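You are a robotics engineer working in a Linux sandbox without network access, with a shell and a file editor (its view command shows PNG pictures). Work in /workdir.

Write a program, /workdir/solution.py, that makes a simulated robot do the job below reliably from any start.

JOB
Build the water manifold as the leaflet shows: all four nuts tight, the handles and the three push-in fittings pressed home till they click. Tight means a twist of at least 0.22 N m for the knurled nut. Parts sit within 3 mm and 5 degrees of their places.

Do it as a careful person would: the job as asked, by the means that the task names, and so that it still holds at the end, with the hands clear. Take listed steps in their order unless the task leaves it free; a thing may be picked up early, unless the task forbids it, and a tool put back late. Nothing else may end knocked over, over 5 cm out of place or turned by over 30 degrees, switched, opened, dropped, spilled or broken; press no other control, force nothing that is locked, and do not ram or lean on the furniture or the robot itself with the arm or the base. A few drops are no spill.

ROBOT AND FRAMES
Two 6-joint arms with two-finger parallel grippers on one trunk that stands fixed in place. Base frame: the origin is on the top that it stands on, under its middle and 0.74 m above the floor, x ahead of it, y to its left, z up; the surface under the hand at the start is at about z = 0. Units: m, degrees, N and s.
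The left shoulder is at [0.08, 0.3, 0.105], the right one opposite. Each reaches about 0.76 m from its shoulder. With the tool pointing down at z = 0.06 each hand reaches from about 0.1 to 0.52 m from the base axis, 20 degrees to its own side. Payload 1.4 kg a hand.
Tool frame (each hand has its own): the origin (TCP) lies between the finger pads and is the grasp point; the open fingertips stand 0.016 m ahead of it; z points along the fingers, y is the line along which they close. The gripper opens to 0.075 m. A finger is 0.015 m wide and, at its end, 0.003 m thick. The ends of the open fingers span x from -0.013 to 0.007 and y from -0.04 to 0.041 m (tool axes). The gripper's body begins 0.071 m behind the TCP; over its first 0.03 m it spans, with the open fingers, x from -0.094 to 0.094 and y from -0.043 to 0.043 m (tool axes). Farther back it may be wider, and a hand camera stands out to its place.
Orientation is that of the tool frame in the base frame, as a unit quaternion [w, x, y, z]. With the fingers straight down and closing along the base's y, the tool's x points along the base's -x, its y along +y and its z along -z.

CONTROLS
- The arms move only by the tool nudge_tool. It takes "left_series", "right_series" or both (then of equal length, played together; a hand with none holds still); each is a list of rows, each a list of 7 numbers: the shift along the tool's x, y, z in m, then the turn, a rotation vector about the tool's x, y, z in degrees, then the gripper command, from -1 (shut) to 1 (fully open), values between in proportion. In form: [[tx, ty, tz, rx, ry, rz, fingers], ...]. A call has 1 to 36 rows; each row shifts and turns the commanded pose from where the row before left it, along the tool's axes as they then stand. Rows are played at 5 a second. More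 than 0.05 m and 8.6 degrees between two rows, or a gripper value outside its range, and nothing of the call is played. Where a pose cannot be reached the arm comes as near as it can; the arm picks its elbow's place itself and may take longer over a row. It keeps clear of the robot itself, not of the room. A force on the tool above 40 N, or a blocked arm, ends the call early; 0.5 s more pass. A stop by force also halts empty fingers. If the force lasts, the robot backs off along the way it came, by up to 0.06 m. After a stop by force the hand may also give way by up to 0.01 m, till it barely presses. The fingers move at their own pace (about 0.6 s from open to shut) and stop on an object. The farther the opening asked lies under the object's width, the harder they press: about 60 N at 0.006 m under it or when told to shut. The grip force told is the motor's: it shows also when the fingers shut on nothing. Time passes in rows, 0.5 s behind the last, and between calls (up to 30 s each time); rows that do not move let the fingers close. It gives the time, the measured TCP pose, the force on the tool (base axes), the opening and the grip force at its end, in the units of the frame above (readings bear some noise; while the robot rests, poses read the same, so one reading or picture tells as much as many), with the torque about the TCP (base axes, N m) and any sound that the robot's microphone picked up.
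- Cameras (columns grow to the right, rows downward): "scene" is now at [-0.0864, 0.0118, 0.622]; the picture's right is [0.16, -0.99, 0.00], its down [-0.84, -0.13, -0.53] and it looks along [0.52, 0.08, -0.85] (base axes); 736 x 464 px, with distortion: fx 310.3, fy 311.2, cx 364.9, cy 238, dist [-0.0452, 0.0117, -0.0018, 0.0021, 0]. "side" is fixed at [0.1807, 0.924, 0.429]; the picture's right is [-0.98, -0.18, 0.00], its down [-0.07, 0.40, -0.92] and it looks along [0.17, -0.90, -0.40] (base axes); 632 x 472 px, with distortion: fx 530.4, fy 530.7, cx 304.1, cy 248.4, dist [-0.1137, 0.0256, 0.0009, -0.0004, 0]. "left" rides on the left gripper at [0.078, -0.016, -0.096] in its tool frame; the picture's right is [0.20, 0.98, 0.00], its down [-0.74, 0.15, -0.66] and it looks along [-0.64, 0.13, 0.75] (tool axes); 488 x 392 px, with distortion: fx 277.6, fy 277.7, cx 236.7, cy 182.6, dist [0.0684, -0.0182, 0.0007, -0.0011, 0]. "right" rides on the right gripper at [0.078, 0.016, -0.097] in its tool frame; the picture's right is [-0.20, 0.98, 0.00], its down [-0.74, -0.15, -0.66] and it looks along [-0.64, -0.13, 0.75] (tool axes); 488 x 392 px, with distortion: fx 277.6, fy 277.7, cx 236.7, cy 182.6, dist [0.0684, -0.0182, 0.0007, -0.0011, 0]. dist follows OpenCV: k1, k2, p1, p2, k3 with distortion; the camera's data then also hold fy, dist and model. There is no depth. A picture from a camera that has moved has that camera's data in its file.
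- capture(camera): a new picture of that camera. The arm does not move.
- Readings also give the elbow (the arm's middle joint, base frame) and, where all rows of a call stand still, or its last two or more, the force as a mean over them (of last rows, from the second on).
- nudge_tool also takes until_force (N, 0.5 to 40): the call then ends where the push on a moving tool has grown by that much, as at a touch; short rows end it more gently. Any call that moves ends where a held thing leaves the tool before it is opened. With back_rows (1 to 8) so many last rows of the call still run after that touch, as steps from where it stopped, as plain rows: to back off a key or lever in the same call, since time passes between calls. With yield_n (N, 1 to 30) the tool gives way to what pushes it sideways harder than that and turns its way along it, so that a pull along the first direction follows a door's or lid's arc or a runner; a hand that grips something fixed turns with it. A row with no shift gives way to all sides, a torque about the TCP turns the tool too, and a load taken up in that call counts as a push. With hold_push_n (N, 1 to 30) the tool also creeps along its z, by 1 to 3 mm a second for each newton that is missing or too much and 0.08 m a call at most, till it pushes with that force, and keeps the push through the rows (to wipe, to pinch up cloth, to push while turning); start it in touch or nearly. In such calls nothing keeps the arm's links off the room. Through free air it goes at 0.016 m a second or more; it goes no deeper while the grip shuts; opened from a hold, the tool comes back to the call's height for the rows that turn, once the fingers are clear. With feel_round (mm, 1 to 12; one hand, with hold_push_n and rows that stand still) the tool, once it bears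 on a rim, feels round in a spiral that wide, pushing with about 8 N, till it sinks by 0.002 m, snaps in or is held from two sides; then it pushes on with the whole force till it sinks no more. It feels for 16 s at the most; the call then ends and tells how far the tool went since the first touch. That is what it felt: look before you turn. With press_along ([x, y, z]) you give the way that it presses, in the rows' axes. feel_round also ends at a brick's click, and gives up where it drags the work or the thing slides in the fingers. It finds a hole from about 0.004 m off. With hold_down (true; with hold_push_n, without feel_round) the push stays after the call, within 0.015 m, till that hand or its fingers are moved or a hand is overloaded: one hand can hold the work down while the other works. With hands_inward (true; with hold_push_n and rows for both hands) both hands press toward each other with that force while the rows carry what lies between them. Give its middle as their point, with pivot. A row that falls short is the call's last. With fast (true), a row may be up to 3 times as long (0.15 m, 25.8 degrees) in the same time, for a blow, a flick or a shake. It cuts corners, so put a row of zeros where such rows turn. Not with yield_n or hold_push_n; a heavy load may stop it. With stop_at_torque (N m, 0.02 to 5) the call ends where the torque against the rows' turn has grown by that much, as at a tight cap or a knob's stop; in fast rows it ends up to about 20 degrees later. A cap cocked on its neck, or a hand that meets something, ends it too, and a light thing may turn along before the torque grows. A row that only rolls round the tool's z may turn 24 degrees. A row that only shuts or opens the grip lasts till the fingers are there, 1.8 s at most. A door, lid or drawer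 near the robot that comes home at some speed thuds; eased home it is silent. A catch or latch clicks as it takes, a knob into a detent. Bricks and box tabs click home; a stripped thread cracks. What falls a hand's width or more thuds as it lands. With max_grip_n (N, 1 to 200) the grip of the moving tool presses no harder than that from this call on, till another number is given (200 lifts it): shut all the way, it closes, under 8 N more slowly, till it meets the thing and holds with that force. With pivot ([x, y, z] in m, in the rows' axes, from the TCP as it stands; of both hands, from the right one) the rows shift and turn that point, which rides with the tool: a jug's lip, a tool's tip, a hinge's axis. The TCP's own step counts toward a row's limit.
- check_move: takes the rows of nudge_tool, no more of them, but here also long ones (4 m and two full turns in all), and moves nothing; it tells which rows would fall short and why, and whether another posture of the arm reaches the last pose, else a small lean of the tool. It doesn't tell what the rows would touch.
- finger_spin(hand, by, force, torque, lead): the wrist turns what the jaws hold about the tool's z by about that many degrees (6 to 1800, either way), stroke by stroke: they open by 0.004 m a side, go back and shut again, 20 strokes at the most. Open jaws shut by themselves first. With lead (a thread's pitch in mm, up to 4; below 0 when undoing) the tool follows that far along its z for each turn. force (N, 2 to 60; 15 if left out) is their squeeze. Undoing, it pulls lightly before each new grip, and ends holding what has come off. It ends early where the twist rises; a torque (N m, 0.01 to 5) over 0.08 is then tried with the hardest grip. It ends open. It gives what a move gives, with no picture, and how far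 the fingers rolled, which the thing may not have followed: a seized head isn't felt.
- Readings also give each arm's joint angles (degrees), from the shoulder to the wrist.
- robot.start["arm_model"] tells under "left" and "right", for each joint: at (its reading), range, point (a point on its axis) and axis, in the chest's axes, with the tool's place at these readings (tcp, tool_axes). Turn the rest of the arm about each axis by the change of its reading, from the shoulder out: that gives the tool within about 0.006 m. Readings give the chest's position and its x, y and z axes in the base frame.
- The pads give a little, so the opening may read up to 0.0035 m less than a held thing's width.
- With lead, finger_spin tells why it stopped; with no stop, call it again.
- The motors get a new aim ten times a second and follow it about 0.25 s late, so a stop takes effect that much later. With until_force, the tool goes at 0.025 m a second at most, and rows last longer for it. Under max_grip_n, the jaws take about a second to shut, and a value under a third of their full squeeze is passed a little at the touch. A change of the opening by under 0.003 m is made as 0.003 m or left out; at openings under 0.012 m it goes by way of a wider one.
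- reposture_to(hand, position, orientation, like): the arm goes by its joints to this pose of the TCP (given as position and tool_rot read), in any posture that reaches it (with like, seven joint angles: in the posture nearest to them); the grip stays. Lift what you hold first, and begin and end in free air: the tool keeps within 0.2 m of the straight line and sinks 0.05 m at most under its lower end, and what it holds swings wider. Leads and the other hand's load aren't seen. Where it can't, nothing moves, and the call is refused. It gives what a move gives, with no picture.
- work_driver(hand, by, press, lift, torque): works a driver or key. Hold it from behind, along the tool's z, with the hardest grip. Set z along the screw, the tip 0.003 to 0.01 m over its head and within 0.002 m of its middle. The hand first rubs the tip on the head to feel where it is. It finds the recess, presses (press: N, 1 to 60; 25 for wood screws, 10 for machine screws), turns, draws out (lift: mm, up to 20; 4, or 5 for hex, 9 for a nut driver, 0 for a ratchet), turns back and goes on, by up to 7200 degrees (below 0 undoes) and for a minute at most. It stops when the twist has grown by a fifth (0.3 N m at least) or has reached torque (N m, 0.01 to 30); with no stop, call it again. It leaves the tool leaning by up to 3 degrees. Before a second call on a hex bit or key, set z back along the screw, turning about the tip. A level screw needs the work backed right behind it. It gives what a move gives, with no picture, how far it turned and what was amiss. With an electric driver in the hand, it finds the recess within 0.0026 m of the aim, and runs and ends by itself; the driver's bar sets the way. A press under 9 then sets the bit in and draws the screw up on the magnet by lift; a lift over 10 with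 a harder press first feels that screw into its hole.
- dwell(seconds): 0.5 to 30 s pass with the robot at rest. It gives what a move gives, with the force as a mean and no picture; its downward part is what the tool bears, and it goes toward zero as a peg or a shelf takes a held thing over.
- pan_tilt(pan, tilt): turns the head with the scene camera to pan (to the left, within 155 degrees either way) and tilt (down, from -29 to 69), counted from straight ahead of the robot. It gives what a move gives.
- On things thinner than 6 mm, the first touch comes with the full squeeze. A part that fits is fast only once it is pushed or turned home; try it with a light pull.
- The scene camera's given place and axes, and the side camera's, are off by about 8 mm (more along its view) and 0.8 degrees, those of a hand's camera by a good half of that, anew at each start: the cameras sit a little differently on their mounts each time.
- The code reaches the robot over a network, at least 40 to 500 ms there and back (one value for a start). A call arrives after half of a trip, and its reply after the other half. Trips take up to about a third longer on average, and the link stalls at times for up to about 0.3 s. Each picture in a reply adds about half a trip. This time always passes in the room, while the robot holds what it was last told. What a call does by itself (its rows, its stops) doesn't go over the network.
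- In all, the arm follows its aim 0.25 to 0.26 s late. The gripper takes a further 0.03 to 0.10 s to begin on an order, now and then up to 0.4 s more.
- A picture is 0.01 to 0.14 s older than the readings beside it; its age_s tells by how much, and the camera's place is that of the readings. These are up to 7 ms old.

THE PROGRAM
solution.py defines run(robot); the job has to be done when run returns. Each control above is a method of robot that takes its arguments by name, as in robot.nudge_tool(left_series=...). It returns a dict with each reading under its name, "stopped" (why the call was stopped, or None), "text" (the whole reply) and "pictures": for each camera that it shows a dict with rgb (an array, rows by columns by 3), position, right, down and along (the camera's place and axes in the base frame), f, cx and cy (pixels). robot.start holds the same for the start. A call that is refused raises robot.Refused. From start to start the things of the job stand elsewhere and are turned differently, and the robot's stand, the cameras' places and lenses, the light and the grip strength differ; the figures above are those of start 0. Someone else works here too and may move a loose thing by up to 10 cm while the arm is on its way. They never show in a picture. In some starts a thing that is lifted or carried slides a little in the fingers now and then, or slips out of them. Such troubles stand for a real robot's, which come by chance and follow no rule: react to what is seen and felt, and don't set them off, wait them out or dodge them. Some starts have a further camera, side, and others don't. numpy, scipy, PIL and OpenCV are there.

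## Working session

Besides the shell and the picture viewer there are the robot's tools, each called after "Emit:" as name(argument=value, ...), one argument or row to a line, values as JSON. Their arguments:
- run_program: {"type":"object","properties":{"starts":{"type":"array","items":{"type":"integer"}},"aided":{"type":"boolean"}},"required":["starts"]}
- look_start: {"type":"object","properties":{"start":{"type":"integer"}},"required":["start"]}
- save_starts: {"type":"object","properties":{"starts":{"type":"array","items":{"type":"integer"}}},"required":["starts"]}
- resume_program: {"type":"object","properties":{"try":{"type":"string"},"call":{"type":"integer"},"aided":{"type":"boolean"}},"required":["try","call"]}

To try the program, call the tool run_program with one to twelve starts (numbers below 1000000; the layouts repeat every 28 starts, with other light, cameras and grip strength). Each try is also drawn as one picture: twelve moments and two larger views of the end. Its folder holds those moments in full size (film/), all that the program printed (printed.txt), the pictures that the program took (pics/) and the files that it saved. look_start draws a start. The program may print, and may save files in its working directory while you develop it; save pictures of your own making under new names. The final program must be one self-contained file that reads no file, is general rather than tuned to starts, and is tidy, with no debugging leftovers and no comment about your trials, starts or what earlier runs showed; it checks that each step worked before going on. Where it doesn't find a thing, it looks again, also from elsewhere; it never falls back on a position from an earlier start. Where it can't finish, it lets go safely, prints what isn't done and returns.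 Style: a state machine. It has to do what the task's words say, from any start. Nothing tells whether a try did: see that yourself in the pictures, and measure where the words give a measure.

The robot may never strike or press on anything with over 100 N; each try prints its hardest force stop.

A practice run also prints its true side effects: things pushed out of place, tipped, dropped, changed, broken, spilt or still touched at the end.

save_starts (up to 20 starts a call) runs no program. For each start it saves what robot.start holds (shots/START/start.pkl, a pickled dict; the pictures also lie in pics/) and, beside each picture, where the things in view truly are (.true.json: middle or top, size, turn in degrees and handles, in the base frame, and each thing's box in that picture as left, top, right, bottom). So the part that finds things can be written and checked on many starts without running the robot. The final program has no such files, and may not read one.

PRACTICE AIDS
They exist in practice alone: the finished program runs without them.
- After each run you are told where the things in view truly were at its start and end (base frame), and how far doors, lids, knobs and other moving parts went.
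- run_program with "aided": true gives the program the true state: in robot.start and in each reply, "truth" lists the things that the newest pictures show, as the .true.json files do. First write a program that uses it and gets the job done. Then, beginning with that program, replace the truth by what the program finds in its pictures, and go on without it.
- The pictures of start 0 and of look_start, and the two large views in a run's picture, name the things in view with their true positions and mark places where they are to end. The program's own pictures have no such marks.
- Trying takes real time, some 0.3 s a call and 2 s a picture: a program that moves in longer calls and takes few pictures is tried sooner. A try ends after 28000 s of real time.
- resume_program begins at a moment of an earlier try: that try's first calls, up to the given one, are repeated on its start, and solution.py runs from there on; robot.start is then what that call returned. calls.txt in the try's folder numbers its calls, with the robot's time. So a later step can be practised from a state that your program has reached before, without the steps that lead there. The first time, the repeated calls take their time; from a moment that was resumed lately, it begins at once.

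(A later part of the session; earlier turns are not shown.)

```bash
cd /workdir && cat src/70_cell.py src/20_models.py
```

```text
# ---------------------------------------------------------------------------- the work place

@dataclass(eq=False)
class Part:
    kind: Kind
    home: np.ndarray = None     # its pose on the board, once it is there
    fallen: bool = False


@dataclass(eq=False)
class Slot:
    """A place on the board that takes one part."""
    kind: Kind
    x: float
    y: float
    part: Part = None
    clicked: bool = False
    done: bool = False
    troubles: float = 0.0

    def __str__(self):
        return "%s (%s pipe, %s)" % (self.kind.name, "hot" if self.x > 0 else "cold", "left" if self.y > 0 else "right")


def build_order():
    seats = [(x, y) for x in (ROW, -ROW) for y in (SEAT, -SEAT)]
    slots = [Slot(kind, x, y) for kind in (CARTRIDGE, RING, NUT) for x, y in seats]
    slots += [Slot(RED if x > 0 else BLUE, x, y) for x, y in seats]
    return slots + [Slot(kind, *COLLETS[kind.name][:2]) for kind in (VENT, GAUGE, ARRESTER)]


class Cell:
    """The bench with all that is on it, and the ways of the arms across it."""
    BOARD_SLACK = (0.15, 0.15, 0.3, 0.12, 0.12, 0.08)
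    PART_SLACK = (0.15, 0.15, 0.8, 1.0, 1.0, 1.0)
    FAR_SLACK = (1.5, 1.5, 3.0, 0.2, 0.2, 0.2)

    def __init__(self, robot):
        self.robot, self.belief = robot, Belief()
        self.arms = [Arm(robot, self.belief, name) for name in SIDES]
        self.belief.put("scene", [8, 8, 14, 0.7, 0.7, 0.7])
        self.slots = build_order()
        self.parts, self.holders, self.leaflet = [], {}, []
        self.last_seen = {}     # for a kind, where one of it went missing
        self.mirages = []       # kinds and places where a close look showed no such part
        self.bench = None       # the latest overview from the head

    # -- where things are

    def board(self):
        return on_bench(self.belief["board"])

    def frame(self, part):
        if part.home is not None:
            return self.board() @ part.home
        return tumbled(self.belief[part])

    def place(self, part):
        return self.frame(part)[:3, 3]

    def put(self, part, frame, spread):
        """Notes that a part is loose, at about this pose."""
        axis = frame[:3, 2]
        part.home, part.fallen = None, bool(axis[2] < 0.75)
        if part not in self.parts:
            self.parts.append(part)
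        if part.fallen:
            self.belief.put(part, [spread, spread, 2, 6, 3], [*frame[:3, 3], bearing(axis), angle_between(axis, UP)])
        else:
            raised = frame[2, 3] > 12 or bool(part.kind.rest)
            self.belief.put(part, [spread, spread, 2 * raised, 0, 0], [*frame[:2, 3], frame[2, 3] * raised, 0, 0])

    def above(self, slot, height):
        return carry(self.board(), [slot.x, slot.y, height])

    def stack(self, slot):
        return [other.part for other in self.slots if (other.x, other.y) == (slot.x, slot.y)]

    def standing(self):
        return [part for part in self.parts if all(part is not arm.load for arm in self.arms)]

    def loose(self, kind=None):
        return [part for part in self.standing() if part.home is None and kind in (None, part.kind)]

    def missing(self, kind):
        return sum(slot.kind is kind for slot in self.slots) - sum(part.kind is kind for part in self.parts)

    def scenery(self, without=()):
        solids = self.leaflet + (placed(BOARD, self.board()) if "board" in self.belief.blocks else [])
        for part in self.standing():
            if part not in without:
                solids += placed(part.kind.solids, self.frame(part))
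        return [solid.unsought() for solid in solids if solid.planes is not None]

    def obstacles(self, without=()):
        holders = [solid for place in self.holders.values() for solid in placed(HOLDER, pose([*place[:2], 0]))]
        return self.scenery(without) + holders

    # -- seeing

    def sight_part(self, picture, camera, part, slack=PART_SLACK, least=0.45):
        others = placed(self.scenery([part]), inverse(self.frame(part)))
        fit = self.belief.sight(picture, part.kind.solids + others, lambda: inverse(camera()) @ self.frame(part),
                                slack, least)
        debug_sight(self, part.kind.name)  #D
        picture.camera = camera()
        if part.kind.rest and fit.accepted and not part.fallen and self.place(part)[2] < DECK:
            self.holders[part.kind] = self.place(part)
        return fit

    def sight_board(self, picture, camera, slack=BOARD_SLACK):
        fitted = [solid.unsought() for part in self.standing() if part.home is not None
                  for solid in placed(part.kind.solids, part.home)]
        fit = self.belief.sight(picture, BOARD + fitted, lambda: inverse(camera()) @ self.board(), slack, 0.48, 60)
        debug_sight(self, "board")  #D
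        picture.camera = camera()
        return fit

    def sight_fingers(self, arm, picture):
        fit = self.belief.sight(picture, finger_edges(arm.side, arm.opening), lambda: inverse(arm.mount()),
                                (0.3, 0.3, 0.3, 0.1, 0.1, 0.1), 0.62)
        debug_sight(self, "fingers")  #D
        return fit

    def sight_load(self, arm, picture):
        """Finds how the load sits in the fingers, also if it has slid."""
        solids = arm.load.kind.solids + placed(hand_solids(arm.opening), inverse(arm.hold()))
        slide = np.array([3.0, 0.4, 3.0, 1.0, 7.0, 0.1])
        wide = fit_outline(picture, solids, lambda v: inverse(arm.mount()) @ screw(v) @ arm.hold(),
                           np.diag(slide ** 2), reach=24, spacing=2.0)
        say('  wide', wide.share, wide.values)  #D
        if wide.share > 0.45 and norm(wide.values[[0, 2, 4]] / slide[[0, 2, 4]]) > 0.7:
            arm.take(arm.load, screw(wide.values) @ arm.hold(), slide)
        self.belief.loosen((arm.name, "hold"), [0.4, 0.1, 0.3, 0.3, 0.8, 0])
        fit = self.belief.sight(picture, solids, lambda: inverse(arm.mount()) @ arm.hold(),
                                (0.1, 0.1, 0.5, 0.4, 0.4, 0.4), 0.4, 20)
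        debug_sight(self, "load")  #D
        return fit

    def sight_fitted(self, picture, part):
        """How a part on the board stands off its home: a shift and a turn, or None if it does not show."""
        view, frame = inverse(picture.camera), self.frame(part)
        solids = part.kind.solids + placed(self.scenery([part]), inverse(frame))
        rises = np.arange(0, part.kind.entry - part.home[2, 3] + 6, 8)
        fits = [fit_outline(picture, solids, lambda v: view @ nudged(frame, v + [0, 0, rise, 0, 0, 0]),
                            np.diag([0.5, 0.5, 4, 1.5, 1.5, 0.1]) ** 2, reach=18, spacing=2.0) for rise in rises]
        fit, rise = max(zip(fits, rises), key=lambda one: one[0].share - 0.1 * bool(one[1]))
        fit.values[2] += rise
        say('  fitted', part.kind.name, fit.share, fit.values, frame[2, 3] + fit.values[2])  #D
        return fit.values if fit.share > 0.42 + 0.1 * bool(rise) else None

    def hide_hand(self, arm, picture):
        picture.camera = arm.mount()
        picture.hide(hand_solids(arm.opening) + (placed(arm.load.kind.solids, arm.hold()) if arm.load else []))
        picture.camera = arm.camera()
        return picture

    def look(self, arm):
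        return self.hide_hand(arm, arm.capture())

    def look_at_board(self, arm):
        """A picture from the hand, which is then known relative to the board and to its load."""
        picture = arm.capture()
        if arm.load and not self.sight_load(arm, picture).accepted:
            raise Trouble("the %s does not show in the fingers" % arm.load.kind.name)
        self.hide_hand(arm, picture)
        for drift in ([0.3, 0.3, 0.1], [4, 4, 1.4]):
            self.belief.loosen("board", drift)
            if self.sight_board(picture, arm.camera).accepted:
                return picture
        raise Trouble("the board is not where it was")

    def overlook(self, pan, tilt):
        """A picture from the head, and a function that gives its camera's true pose."""
        self.robot.pan_tilt(pan=float(pan), tilt=float(tilt))
        picture = Picture(self.robot.capture(camera="scene")["pictures"]["scene"])

        def camera():
            return picture.given @ screw(self.belief["scene"])

        picture.camera = camera()
        return picture, camera

    def locate_board(self, picture, camera):
        """Finds the board and the leaflet in a picture from the head. Tells whether both are known."""
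        if "board" not in self.belief.blocks or not self.sight_board(picture, camera, self.FAR_SLACK).accepted:
            found = find_board(picture)
            if found is None:
                return False
            self.belief.put("board", [15, 15, 2], found)
            self.sight_board(picture, camera, self.FAR_SLACK)
        found = find_leaflet(picture, self.belief["board"])
        if found is not None:
            self.leaflet = placed(LEAFLET, on_bench(found))
        return bool(self.leaflet)

    def review(self, picture, camera, parts, slack):
        """Checks loose parts against a picture and forgets those that are gone. Gives those that show."""
        seen = []
        for part in parts:
            fit = self.sight_part(picture, camera, part, slack)
            if fit.accepted:
                seen.append(part)
            elif fit.outline.visible > 0.55:
                self.forget(part)
        return seen

    def forget(self, part):
        say('  forget', part.kind.name, self.place(part))  #D
        self.last_seen[part.kind] = self.place(part)[:2]
        self.parts.remove(part)

    def hide_known(self, picture):
        picture.hide(placed(BOARD[1:], self.board()), 2)
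        for part in self.standing():
            picture.hide(placed(part.kind.solids, self.frame(part)), 1)

    def no_places(self, kind):
        """Solids in which no part of the kind can be, among them places that have twice been found empty."""
        places = [place for other, place in self.mirages if other is kind]
        twice = [a for a, b in itertools.combinations(places, 2) if norm(a - b) < 15]
        return self.scenery() + MAST + [rod(8, -10, 40).at(pose(place)) for place in twice]

    def admit(self, kind, frame, picture, camera, slack):
        part = Part(kind)
        self.put(part, frame, 12)
        self.sight_part(picture, camera, part, slack, 0.3)
        say('  found', kind.name, self.belief[part])  #D

    def discover(self, view, camera, slack):
        """Adds the missing parts that an overview shows standing on the bench."""
        picture = view.picture
        self.hide_known(picture)
        picture.hide(placed(BOARD[:1], self.board()), 1)
        for kind in KINDS:
            if self.missing(kind) > 0:
                hidden = picture.hidden.copy()
                places = view.find(kind, self.no_places(kind), self.missing(kind), 0.45)
                hidden, picture.hidden = picture.hidden, hidden
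                for place in places:
                    self.admit(kind, pose([*place, kind.rest]), picture, camera, slack)
                picture.hidden = hidden

    def discover_near(self, arm, picture, place, stray=None):
        """Adds the missing parts that a hand's picture shows; one of the stray kind may also have fallen."""
        view = Overview(picture, place[:2] - 170, place[:2] + 170, 2.0)
        if stray and self.missing(stray) > 0:
            self.hide_known(picture)
            frame = view.find_stray(stray, self.no_places(stray), 0.55)
            if frame is not None:
                self.admit(stray, frame, picture, arm.camera, self.PART_SLACK)
        self.discover(view, arm.camera, self.PART_SLACK)

    # -- going

    def detours(self, arm, joints):
        """The posture, and higher and more folded ones near it."""
        ways = ((40, 0), (80, 0), (60, 50), (120, 30), (100, 110), (170, 70), (150, 190), (110, -110))
        return [joints] + [raised for way in ways if (raised := arm.raised(joints, *way)) is not None]

    def travel(self, arm, goal, margin=22.0):
        """Takes the arm to a posture by the shortest detour that keeps clear of everything."""
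        obstacles = self.obstacles() + [block([-900, -900, 0], [900, 900, 30])]
        opening = max(arm.opening, arm.jaws)
        ends = [(chain(arm.side, end)[-1][:3, 3], arm.room(end, obstacles, opening, arm.load))
                for end in (arm.joints, goal)]

        def lack(start, end):
            worst = 0.0
            for joints in np.linspace(start, end, int(2 + np.abs(end - start).max() / 2.5)):
                at = chain(arm.side, joints)[-1][:3, 3]
                needed = min(margin, *(room - 2 + 0.12 * max(norm(at - place) - 40, 0) for place, room in ends))
                worst = max(worst, needed - arm.room(joints, obstacles, opening, arm.load))
            return worst

        def length(route):
            return (np.abs(np.diff([arm.joints, *route], axis=0)) * [1, 1, 1, 0.5, 0.3, 0.1]).sum()

        outs = [(out, lack(arm.joints, out)) for out in self.detours(arm, arm.joints)]
        backs = [(back, lack(back, goal)) for back in self.detours(arm, goal)]
        routes = [([out, back, goal], max(first, last)) for out, first in outs for back, last in backs]
        best, least = None, 12.0
        for route, short in sorted(routes, key=lambda one: length(one[0])):
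            short = max(short, lack(*route[:2])) if short < least else short
            if short < least:
                best, least = route, short
        if best is None:
            raise Trouble("no clear way for the %s arm" % arm.name)
        if least > 0: say('  travel lack', least, [e[1] for e in ends])  #D
        arm.swing(best)

    def park(self, arm):
        if np.abs(arm.joints - PARKED).max() > 3:
            self.travel(arm, PARKED)

    def go(self, arm, target):
        """Takes a hand to a pose in free air, with the other arm out of the way."""
        for other in self.arms:
            if other is not arm:
                self.park(other)
        self.travel(arm, arm.posture(target))


# ---------------------------------------------------------------------------- what the things look like

DECK = 18.0
ROW, SEAT, SOCKET = 45.0, 40.0, 112.0
PIPE_Z, SEAT_Z, SOCKET_Z = DECK + 21.3, DECK + 62.6, DECK + 55.0
COLLETS = {"vent": (ROW, SOCKET, 11.4, 6.75), "gauge": (ROW, -SOCKET, 9.85, 5.2), "arrester": (-ROW, -SOCKET, 12.85, 8.3)}


def block(low, high, look=None):
    corners = np.array(list(itertools.product(*zip(low, high))), float)
    return Solid(corners, look, corners)


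def board_solids():
    """The bare manifold: x runs from the cold to the hot pipe, z = 0 is the bench."""
    solids = [block([-100, -160, 0], [100, 160, DECK])]
    for side, colour, label in ((1, "red", 11.05), (-1, "blue", -78.95)):
        x = side * ROW
        pipe = pose([x, 0, PIPE_Z], rx(-90))
        solids.append(rod(12.3, -137, 137, "brass").at(pipe))
        solids.append(Solid([[label + a, SOCKET + b, DECK] for a in (-7.9, 7.9) for b in (-19.85, 19.85)], colour))
        for end in (-1, 1):
            solids.append(rod(14.1, end * 136.2, end * 155.7, colour).at(pipe))
            solids.append(block([x - 16.3, end * 78 - 4.9, DECK], [x + 16.3, end * 78 + 4.9, DECK + 35], colour))
            solids += placed([rod(7.5, 0, 27.5), rod(7.5, 27.5, 48, colour)],
                             pose([x, end * SEAT, DECK + 15.5], ry(90 * side)))
            solids += placed([rod(17.5, DECK + 6, DECK + 48), rod(14.3, DECK + 48, SEAT_Z),
                              disc(11.6, SEAT_Z, "dark"), disc(14.3, SEAT_Z, "any")], pose([x, end * SEAT, 0]))
    for x, y, outer, inner in COLLETS.values():
        solids += placed([rod(outer + 3, DECK + 6, SOCKET_Z - 5), disc(outer, SOCKET_Z, "grey"),
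                          disc(inner, SOCKET_Z - 0.7, "not grey")], pose([x, y, 0]))
    return solids


BOARD = board_solids()
HOLDER = [rod(42, 0, 23)]
STEM_Z = SEAT_Z + 42


@dataclass(eq=False)
class Kind:
    """A sort of part, a body of revolution with z = 0 at its lower end."""
    name: str
    solids: list
    cues: list          # what a search looks for: where, look, height, radius
    radius: float
    height: float
    width: float        # where it is gripped,
    band: tuple         # and between which heights
    entry: float        # height of its lower end where it meets its guide on the board,
    home: float         # where it is home,
    rest: float = 0.0   # and where it waits in a holder
    lean: float = 90.0  # the tilt of its axis when it lies on its side

    @property
    def clicks(self):
        return bool(self.rest) or self.name.endswith("handle")

    @property
    def clearance(self):
        """How far the fingers have to rise from their grip to be clear of it."""
        return max(self.height - self.band[0] + 12, 32)

    def over(self, tool, share):
        """The tool drawn back from its grip by a share of the clearance; straight up where there is a holder."""
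        way = UP if self.rest else tool[:3, 2] / min(tool[2, 2], -0.6)
        return shifted(tool, way * share * self.clearance)

    def way_in(self, frame, hold):
        return [self.over(frame @ inverse(hold), share) for share in (1, 0, 0.4)]

    def balls(self):
        points = np.concatenate([solid.points[::5] for solid in self.solids if solid.planes is not None])
        return np.c_[points, np.zeros(len(points))]

    def resting(self, place, axes):
        """Its pose when it is turned so and touches the level of the place."""
        return pose(place - UP * (self.balls()[:, :3] @ axes[2]).min(), axes)

    def hold(self, pitch):
        """Its pose in a tool of this pitch to its axis: the fingertips reach down to the lower edge of the band."""
        axes, (low, high) = facing(0, pitch), self.band
        tips = np.array([[5, 0, 16], [7, 0, 13], [-7, 0, 15], [-22, 0, -3]])
        height = low - (tips @ axes[2]).min()
        depth = (height - axes[2, 0] - (low + high) / 2) / max(-axes[2, 2], 0.5)
        middle = axes @ [-1, 0, np.clip(depth, 5, 13 if abs(pitch) < 38 else 5)]
        return inverse(pose([-middle[0], 0, height], axes))


def handle(colour):
    return Kind(colour + " handle",
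                [turned([(18.6, 0), (19.2, 18.5), (16.2, 22)], colour), disc(7, 22.6, "not " + colour)],
                [("top", colour, 21, 13), ("top", "not " + colour, 22, 2)], 19, 22, 38, (3, 18),
                STEM_Z, STEM_Z - 12.5)


CARTRIDGE = Kind("cartridge",
                 [rod(10.6, 0.4, 26, "brass"), rod(13.7, 26, 29, "brass"), rod(6.9, 29, 52.4, "any"),
                  turned([(5.4, 52.4), (5.4, 63.6), (4.15, 66)], "any"), disc(4.15, 66, "any")],
                 [("wall", "brass", 8, 11), ("wall", "brass", 18, 11), ("top", "not brass", 60, 2)],
                 14, 66, 14, (32, 52), SEAT_Z, STEM_Z - 66, lean=83)
RING = Kind("ring", [rod(13.53, 1, 9, "any"), disc(13.53, 9, "not dark"), disc(7.3, 9, "dark")],
            [("top", "grey", 9, 10.5), ("hole", "light", 9, 10.5)], 13.5, 9, 27, (1.2, 9), STEM_Z, SEAT_Z + 3.5)
NUT = Kind("nut", [turned([(19.45, 0), (19.15, 27)], "any"), disc(19.05, 27, "any"), disc(7.33, 27, "dark")],
           [("top", "grey", 27, 14), ("wall", "not dark", 18, 20), ("hole", "light", 27, 14)],
           20, 27, 40, (6, 27), STEM_Z, SEAT_Z - 0.3)
NUT_TIGHT_Z = SEAT_Z - 7.5
RED, BLUE = handle("red"), handle("blue")
GAUGE = Kind("gauge", [rod(5, 0, 35), rod(25, 35, 54.7, "dark"), disc(23.6, 54.7, "not dark")],
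             [("top", "grey", 55, 16), ("top", "not dark", 55, 16), ("wall", "dark", 45, 25)],
             25, 55, 50, (35.5, 55), SOCKET_Z + 1, SOCKET_Z - 19, 3.5)
VENT = Kind("vent", [rod(6.6, 0, 30), rod(17, 30.4, 62, "any"), disc(17, 62, "any"), rod(5.9, 62, 72, "dark|not brass")],
            [("wall", "brass", 38, 17), ("wall", "brass", 52, 17), ("wall", "dark", 66, 6)],
            17, 72, 34, (36, 62), SOCKET_Z + 1, SOCKET_Z - 18, 2.5)
ARRESTER = Kind("arrester", [rod(8, 0, 30), turned([(13.8, 31), (13.8, 101), (9, 108)], "any"), disc(9, 108, "any")],
                [("wall", "copper", z, 14) for z in (42, 70, 96)],
                14, 108, 28, (45, 75), SOCKET_Z + 3, SOCKET_Z - 17, 7)
KINDS = (ARRESTER, GAUGE, VENT, CARTRIDGE, RED, BLUE, RING, NUT)

LEAFLET_WIDTH, LEAFLET_LENGTH, LEAFLET_LEAN = 424.0, 303.0, 30.0


def leaflet_solids():
    """The card on its stand: its foot lies along y and it leans toward +x."""
    face = carry(pose(axes=ry(LEAFLET_LEAN)),
                 [[0, end * LEAFLET_WIDTH / 2, z] for end in (-1, 1) for z in (0, LEAFLET_LENGTH)])
    stand = np.r_[face, face * [1.6, 1, 0]]
    return [Solid(face, "any"), Solid(stand, coarse=stand)]


LEAFLET = leaflet_solids()
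```

```bash
cd /workdir && cat src/00_head.py src/30_find.py src/40_kinematics.py src/50_belief.py
```

```text
"""Builds the water manifold: cartridges, packing rings, nuts, handles, push-in fittings.

Lengths are in millimetres and angles in degrees; a pose is a 4 x 4 matrix in the base frame.
"""
import itertools
from dataclasses import dataclass

import cv2
import numpy as np
from scipy.optimize import linear_sum_assignment
from scipy.spatial import ConvexHull
from scipy.spatial.transform import Rotation

# ---------------------------------------------------------------------------- poses

UP = np.array([0.0, 0.0, 1.0])
norm = np.linalg.norm


def rx(angle):
    c, s = np.cos(np.radians(angle)), np.sin(np.radians(angle))
    return np.array([[1, 0, 0], [0, c, -s], [0, s, c]])


def ry(angle):
    c, s = np.cos(np.radians(angle)), np.sin(np.radians(angle))
    return np.array([[c, 0, s], [0, 1, 0], [-s, 0, c]])


def rz(angle):
    c, s = np.cos(np.radians(angle)), np.sin(np.radians(angle))
    return np.array([[c, -s, 0], [s, c, 0], [0, 0, 1]])


def turn(vector):
    return cv2.Rodrigues(np.radians(np.asarray(vector, float)))[0]


def turn_vector(matrix):
    return np.degrees(Rotation.from_matrix(matrix).as_rotvec())


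def pose(place=(0, 0, 0), axes=None):
    result = np.eye(4)
    result[:3, 3] = place
    if axes is not None:
        result[:3, :3] = axes
    return result


def inverse(frame):
    return pose(-frame[:3, 3] @ frame[:3, :3], frame[:3, :3].T)


def carry(frame, points):
    return np.asarray(points) @ frame[:3, :3].T + frame[:3, 3]


def screw(six):
    return pose(six[:3], turn(six[3:]))


def unscrew(frame):
    return np.r_[frame[:3, 3], turn_vector(frame[:3, :3])]


def shifted(frame, shift):
    return pose(frame[:3, 3] + shift, frame[:3, :3])


def nudged(frame, six):
    """The frame shifted and turned about its own origin, along the base axes."""
    return pose(frame[:3, 3] + six[:3], turn(six[3:]) @ frame[:3, :3])


def difference(frame, other):
    """What nudges the other frame onto the first."""
    return np.r_[frame[:3, 3] - other[:3, 3], turn_vector(frame[:3, :3] @ other[:3, :3].T)]


def bearing(vector):
    return float(np.degrees(np.arctan2(vector[1], vector[0])))


def angle_between(a, b):
    return float(np.degrees(np.arctan2(norm(np.cross(a, b)), np.dot(a, b))))


def ramp(value, low, high):
    return np.clip((value - low) / (high - low), 0, 1)


# ---------------------------------------------------------------------------- finding things

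UNSEEN = {"light": 0.8, "wood": 0.6}


class Overview:
    """A picture laid flat on level planes, over a grid of places on the bench."""

    def __init__(self, picture, low, high, cell):
        self.picture, self.cell = picture, cell
        self.grid = np.stack(np.meshgrid(*(np.arange(a, b, cell) for a, b in zip(low, high)), indexing="ij"), -1)
        way = picture.camera[:2, 3] - self.grid
        self.toward_eye = way / (norm(way, axis=-1, keepdims=True) + 1)
        self.layers = {}
        self.scores = []  #D

    def layer(self, look, height, forward=0.0):
        if (height, forward) not in self.layers:
            points = np.dstack([self.grid + forward * self.toward_eye, np.full(self.grid.shape[:2], height)])
            pixels = self.picture.pixels(points)
            self.layers[height, forward] = self.picture.colours(pixels), pixels
        colours, pixels = self.layers[height, forward]
        return np.where(self.picture.shows(pixels), likeness(look, colours), UNSEEN.get(look, 0.25)).astype(np.float32)

    def moved(self, layer, offset):
        matrix = np.array([[1, 0, -offset[1] / self.cell], [0, 1, -offset[0] / self.cell]])
        return cv2.warpAffine(layer, matrix, layer.shape[::-1])

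    def around(self, look, height, radius):
        """The likeness at eight points round each place, in rising order."""
        layer = self.layer(look, height)
        return np.sort([self.moved(layer, point) for point in circle(radius, 0, 8)], 0)

    def cue(self, where, look, height, radius):
        if where == "wall":
            return cv2.GaussianBlur(self.layer(look, height, radius), (0, 0), 0.25 * radius / self.cell)
        if where == "hole":
            middle = cv2.GaussianBlur(self.layer(look, height), (0, 0), 2.0 / self.cell)
            return ramp(self.around(look, height, radius)[:3].mean(0) - middle, 0.01, 0.09)
        return self.around(look, height, radius)[:6].mean(0)

    def peaks(self, score, least, apart, most):
        score, found = score.copy(), []
        while len(found) < most and score.max() > least:
            place = self.grid[np.unravel_index(score.argmax(), score.shape)]
            found.append((place, float(score.max())))
            score[norm(self.grid - place, axis=-1) < apart] = 0
        return found

    def guesses(self, marks, headings, most):
        """The likeliest x, y and heading of a thing whose marks (look, x, y, z) show their looks."""
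        layers = {(look, z): cv2.GaussianBlur(self.layer(look, z), (0, 0), 1.2) for look, _, _, z in marks}
        scores = np.array([sum(self.moved(layers[look, z], rz(heading) @ [x, y, 0]) for look, x, y, z in marks)
                           for heading in headings])
        for place, _ in self.peaks(scores.max(0), 0, 30, most):
            row, column = np.rint((place - self.grid[0, 0]) / self.cell).astype(int)
            yield np.r_[place, headings[scores[:, row, column].argmax()]]

    def in_the_open(self, place, level, kind, scenery):
        """Whether a part could be at the place, and be seen there."""
        foot, top = np.array([[[*place, level + 12]], [[*place, level + kind.rest + kind.height + 25]]])
        return gaps(foot, scenery)[0] > min(kind.radius / 2, 10) and not covered(top, self.picture.camera[:3, 3], scenery)[0]

    def find(self, kind, scenery, most, least):
        """The places of at most so many parts of a kind. What is found is hidden in the picture."""
        cues = [self.cue(where, look, kind.rest + z, radius) for where, look, z, radius in kind.cues]
        score = np.maximum(np.prod(cues, 0), 0) ** (1 / len(cues))
        score *= ramp(self.around("wood", kind.rest + 5, kind.radius + 16)[4:].mean(0), 0.1, 0.7)
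        view, rated = inverse(self.picture.camera), []

        def rate(place, strength):
            frame = pose([*place, kind.rest])
            fit = fit_outline(self.picture, kind.solids, lambda v: view @ shifted(frame, [*v, 0]),
                              np.eye(2) * 3.0 ** 2, spacing=1.5)
            return np.sqrt(strength) * fit.share * ramp(fit.outline.visible, 0.1, 0.4), place + fit.values, strength

        for place, strength in self.peaks(score, 0.28, 12, 60):
            if len(rated) < most + 10 and self.in_the_open(place, 0, kind, scenery):
                rated.append(rate(place, strength))
        found = []
        for _, place, strength in sorted(rated, key=lambda one: -one[0]):
            if len(found) < most and rate(place, strength)[0] > least:
                self.scores.append((kind.name, rate(place, strength)[0], place))  #D
                found.append(place)
                self.picture.hide(placed(kind.solids, pose([*place, kind.rest])), 1)
        return found

    def find_stray(self, kind, scenery, least):
        """The pose of a part that stands or lies on the bench or on the board's deck, or None."""
        view, rated = inverse(self.picture.camera), []
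        _, look, height, _ = kind.cues[0]
        attitudes = [(0, 0)] + [(heading, kind.lean) for heading in range(0, 360, 12) if kind.height > kind.radius]

        def rate(guess):
            spread = [6, 6, 1.5, 9, 3] if guess[4] > 45 else [6, 6, 0.5, 0.1, 0.1]
            fit = fit_outline(self.picture, kind.solids, lambda v: view @ tumbled(guess + v), np.diag(spread) ** 2,
                              reach=10, spacing=2)
            return fit.share * ramp(fit.outline.visible, 0.25, 0.5) * (1 - guess[4] / 1200), guess + fit.values

        for level in (0, DECK):
            score = cv2.GaussianBlur(self.layer(look, level + min(kind.radius, kind.height)), (0, 0), 6 / self.cell)
            places = [place for place, _ in self.peaks(score, 0.4, 16, 60) if self.in_the_open(place, level, kind, scenery)
                      and (not level or gaps(np.array([[*place, level - 5]]), scenery)[0] < 0)]
            for place, (heading, tilt) in itertools.product(places[:8], attitudes):
                axes = rz(heading) @ ry(tilt)
                start = kind.resting(np.r_[place - height * axes[:2, 2], level], axes)
                rated.append(rate(np.r_[start[:3, 3], heading, tilt]))
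        rated += [rate(values) for _, values in sorted(rated, key=lambda one: -one[0])[:6]]
        share, values = max(rated, key=lambda one: one[0], default=(0, None))
        say('  stray', kind.name, len(rated), share, values)  #D
        return tumbled(values) if share > least else None


def tumbled(values):
    """A pose from x, y, z, and the heading and the tilt of its z axis."""
    return pose(values[:3], rz(values[3]) @ ry(values[4]))


def on_bench(values):
    return pose([values[0], values[1], 0], rz(values[2]))


def locate(picture, solids, guesses, least):
    """The x, y and heading near one of the guesses at which the solids' outline fits best, or None."""
    view, best = inverse(picture.camera), None
    for guess in guesses:
        fit = fit_outline(picture, solids, lambda v: view @ shifted(on_bench(guess + v[:3]), UP * v[3]),
                          np.diag([10, 10, 2.5, 8]) ** 2, reach=9, spacing=2)
        if fit.share > least:
            best, least = guess + fit.values[:3], fit.share
    say('  locate', best, least)  #D
    return best


def find_board(picture):
    marks = [(look, side * ROW, y, PIPE_Z + 4) for side, colour in ((1, "red"), (-1, "blue"))
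             for look, ys in ((colour, (-146, -78, 78, 146)), ("brass", (-112, -40, 0, 40, 112))) for y in ys]
    view = Overview(picture, (-100, -600), (800, 600), 5.0)
    return locate(picture, BOARD, view.guesses(marks, range(-180, 180, 3), 3), 0.4)


def find_leaflet(picture, board):
    half, slope = LEAFLET_WIDTH / 2, np.tan(np.radians(LEAFLET_LEAN))
    marks = []
    for look, inward in (("grey", 9), ("wood", -9)):
        marks += [(look, inward, y, 0) for y in np.linspace(20 - half, half - 20, 14)]
        marks += [(look, z * slope, end * (half - inward), z) for end in (-1, 1) for z in (15, 35, 55, 75)]
    middle = carry(on_bench(board), [250, 0, 0])[:2]
    guesses = Overview(picture, middle - 260, middle + 260, 4.0).guesses(marks, board[2] + np.arange(-16, 17, 2), 40)
    guesses = [guess for guess in guesses if 130 < (inverse(on_bench(board)) @ on_bench(guess))[0, 3] < 340]
    rough = locate(picture, LEAFLET, guesses[:12], 0.3)
    if rough is None:
        return None
    return locate(picture, LEAFLET, [rough + rz(rough[2])[:, 1] * way for way in range(-240, 241, 15)], 0.65)


# ---------------------------------------------------------------------------- the robot's build

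SIDES = {"left": -1, "right": 1}
LOW = np.array([-148.0, -88, 22, -88, 2, -118])
HIGH = np.array([173.0, 118, 175, 88, 178, 118])
SHOULDER, UPPER_ARM, FOREARM, FOREARM_BEND, WRIST = 20.0, 264.0, 252.2, 13.76, 74.0
TOOL = np.array([44.0, 0, 166.3])
WIDEST = 75.0


def foot_of(side):
    return np.array([60.0, -300 * side, 105])


def chain(side, q):
    """The frames at the first five joints, and the tool's."""
    steps = (pose(foot_of(side), rz(side * q[0])), pose([SHOULDER, 0, 0], ry(q[1])), pose(UPPER_ARM * UP, ry(q[2])),
             pose(ry(-FOREARM_BEND) @ UP * FOREARM, ry(q[3])),
             pose(WRIST * UP, rx(side * (q[4] - 90)) @ rz(side * q[5])), pose(TOOL))
    return list(itertools.accumulate(steps, np.matmul))


def joints_for(side, tool):
    """The joint angles that give a pose of the tool; beyond its length the arm comes out straight."""
    wrist = carry(tool, -TOOL) - foot_of(side)
    axes = rz(-bearing(wrist)) @ tool[:3, :3]
    pitch = bearing([axes[2, 2], axes[0, 2]]) % 360
    axes = ry(-pitch) @ axes
    sway = bearing([axes[2, 2], -axes[1, 2]])
    roll = bearing((rx(-sway) @ axes)[:, 0])
    out, _, up = [norm(wrist[:2]) - SHOULDER, 0, wrist[2]] - WRIST * ry(pitch)[:, 2]
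    cosine = max(-1, min(1, (out * out + up * up - UPPER_ARM ** 2 - FOREARM ** 2) / (2 * UPPER_ARM * FOREARM)))
    bend = np.arccos(cosine)
    lift = bearing([up, out]) - bearing([UPPER_ARM + FOREARM * cosine, FOREARM * np.sin(bend)])
    elbow = np.degrees(bend) + FOREARM_BEND
    return np.array([side * bearing(wrist), lift, elbow, pitch - lift - elbow, 90 + side * sway, side * roll])


def within_limits(q, margin=1.5):
    return (q > LOW + margin).all() and (q < HIGH - margin).all()


def weight_torques(side, frames):
    """About what the arm's weight asks of each joint, in N m."""
    at = [frame[:3, 3] for frame in frames]
    masses = np.array([1.3, 0.9, 0.45, 0.85])
    middles = np.array([(at[1] + at[2]) / 2, (at[2] + at[3]) / 2, (at[3] + at[4]) / 2, carry(frames[4], [6, 0, 54])])
    axes = [frames[1][:3, 1]] * 3 + [side * frames[3][:3, 0]]
    torques = np.zeros(6)
    for joint, axis in enumerate(axes, 1):
        lever = masses[joint - 1:] @ (middles[joint - 1:] - at[joint])
        torques[joint] = 0.00981 * (lever[0] * axis[1] - lever[1] * axis[0])
    return torques


def facing(yaw, pitch, roll=0.0):
    """Tool axes: fingers down, then raised by the pitch to point toward the yaw."""
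    return rz(yaw) @ ry(180 - pitch) @ rz(roll)


FINGER_EDGES = (
    np.array([[4.6, -25.2, -72.2], [5.9, -23.7, -49.3], [6.5, -7.6, -12.7], [7.3, -2.2, 13.0], [5.2, -0.5, 15.0],
              [-6.2, 0, 13.0], [-49.6, -2.5, -35.1]]),
    np.array([[-49.4, 1.8, -35.3], [-11.4, -0.6, 7.4], [4.4, -0.3, 16.5], [6.2, 2.2, 14.8], [6.1, 7.2, -12.4],
              [8.8, 25.0, -60.4]]))


def finger_edges(side, opening):
    edges = [edge + [0, sign * opening / 2, 0] for edge, sign in zip(FINGER_EDGES, (-1, 1))]
    return [Ridge((edge * [1, side, 1])[::side], "dark") for edge in edges]


def hand_solids(opening):
    """The pieces of the hand that its own camera sees, in the tool's frame."""
    tip = [[7, 0, 15], [-7, 0, 14], [7, 3, 14], [6.5, 8, -13], [6.5, 0, -13], [-31, 0, -13], [-28, 8, -13]]
    root = tip[3:] + [[-72, 0, -60], [-72, 25, -60], [6, 25, -49], [6, 25, -72], [6, 0, -72]]
    pieces = [(np.array(piece) + [0, opening / 2, 0]) * [1, sign, 1] for piece in (tip, root) for sign in (-1, 1)]
    return [Solid(piece, coarse=piece) for piece in pieces] + [block([-94, -62, -100], [0, 62, -66])]


def hand_balls():
    """Balls (x, y, z, radius) that fill the shut right hand, and the way each goes as it opens."""
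    balls = []
    for z in (14, 6, -3, -13, -24, -37, -50, -62):
        radius = np.interp(-z, [-14, 13, 50], [2, 4, 12])
        back = np.interp(-z, [-14, 35, 60], [-10, -50, -94])
        for x in np.linspace(7 - radius, back + radius, int(2 - back // 14)):
            balls += [(x, sign * radius, z, radius, sign) for sign in (-1, 1)]
    balls += [(x, y, -88, 18, 0) for x in (-78, -44, -10) for y in (-28, 0, 28)]
    balls += [(-44, 0, z, 36, 0) for z in (-120, -155, -185)]
    balls += [(87, 19, -109, 17, 0)] + [(x, x / 5, -116, 14, 0) for x in (10, 35, 60)]
    balls = np.array(balls, float)
    return balls[:, :4], np.outer(balls[:, 4], [0, 0.5, 0, 0])


HAND_BALLS, HAND_SPREAD = hand_balls()


def carry_balls(frame, balls):
    return np.c_[carry(frame, balls[:, :3]), balls[:, 3]]


def limb_balls(frames):
    at = [frame[:3, 3] for frame in frames[1:5]]
    middles = np.r_[np.linspace(at[0], at[1], 5)[1:], np.linspace(at[1], at[2], 6)[1:], [at[3]]]
    return np.r_[np.c_[middles, np.full(len(middles), 42)], [[*carry(frames[3], [-45, 0, WRIST]), 40]]]


def ball_gap(balls, solids):
    return float((gaps(balls[:, :3], solids) - balls[:, 3]).min())


def line_gap(balls, start, end):
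    way = end - start
    along = np.clip((balls[:, :3] - start) @ way / (way @ way), 0, 1)
    return float((norm(balls[:, :3] - start - np.outer(along, way), axis=1) - balls[:, 3]).min())


# The robot's fixed parts, with the berth that its controller keeps from them.
BASE = [rod(51, 0, 150), block([-46, -114, 0], [46, 114, 50])]
MAST = [rod(58, 0, 62), rod(40, 62, 108), rod(26, 0, 480).at(pose([6, 0, 80], ry(-20)))]
PARKED = np.array([-90.0, -2, 89, 79, 90, 0])


# ---------------------------------------------------------------------------- estimation

class Belief:
    """A Kalman filter over named blocks: the errors of arms and cameras, and the places of things."""

    def __init__(self):
        self.mean, self.covariance = np.zeros(0), np.zeros((0, 0))
        self.blocks, self.used = {}, set()

    def __getitem__(self, name):
        self.used.add(name)
        return self.mean[self.blocks[name]]

    def put(self, name, spread, mean=0.0):
        if name not in self.blocks:
            self.blocks[name] = len(self.mean) + np.arange(len(spread))
            self.mean, self.covariance = np.pad(self.mean, (0, len(spread))), np.pad(self.covariance, (0, len(spread)))
        self.fade(name, spread, 0.0)
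        self.mean[self.blocks[name]] = mean

    def fade(self, name, spread, kept):
        """Keeps only a share of what is known about a block that wanders round zero."""
        block = self.blocks[name]
        self.mean[block] *= kept
        self.covariance[block] *= kept
        self.covariance[:, block] *= kept
        self.loosen(name, np.sqrt(1 - kept * kept) * np.asarray(spread))

    def loosen(self, name, spread):
        block = self.blocks[name]
        self.covariance[block, block] += np.square(spread)

    def slopes(self, pose_of):
        """A pose that follows from the belief, and how each of the belief's numbers nudges it."""
        self.used = set()
        frame, slopes = pose_of(), np.zeros((6, len(self.mean)))
        for index in np.concatenate([self.blocks[name] for name in self.used]):
            self.mean[index] += 0.01
            slopes[:, index] = difference(pose_of(), frame) / 0.01
            self.mean[index] -= 0.01
        return frame, slopes

    def sight(self, picture, solids, view_of, slack, least, reach=40):
        """Seeks the solids where they are expected, and learns from it if enough of their outline shows.

        The slack is the error that a single sighting keeps, however sharp the picture.
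        """
        view, slopes = self.slopes(view_of)
        cross = self.covariance @ slopes.T
        prior = slopes @ cross + np.diag(np.square(slack))
        distance = norm(view[:3, 3])
        spread = picture.focal[0] * np.sqrt(np.linalg.eigvalsh(prior[:3, :3])[-1]) / distance
        fits = [fit_outline(picture, solids, lambda v: nudged(view, v), prior, int(np.clip(3 * spread, 6, reach)),
                            start, spacing=2.0) for start in first_guesses(prior, distance)]
        fit = max(fits, key=lambda one: one.share)
        fit.accepted = fit.share > least and fit.count > (10 if fit.outline.visible > 0.1 else 40)
        self.trace = (picture, solids, nudged(view, fit.values), fit, float(fit.values @ np.linalg.solve(prior, fit.values)))  #D
        if fit.accepted:
            gain = cross @ np.linalg.inv(prior)
            self.mean += gain @ fit.values
            self.covariance += gain @ (fit.covariance - prior) @ gain.T
            self.covariance = (self.covariance + self.covariance.T) / 2
        return fit
```

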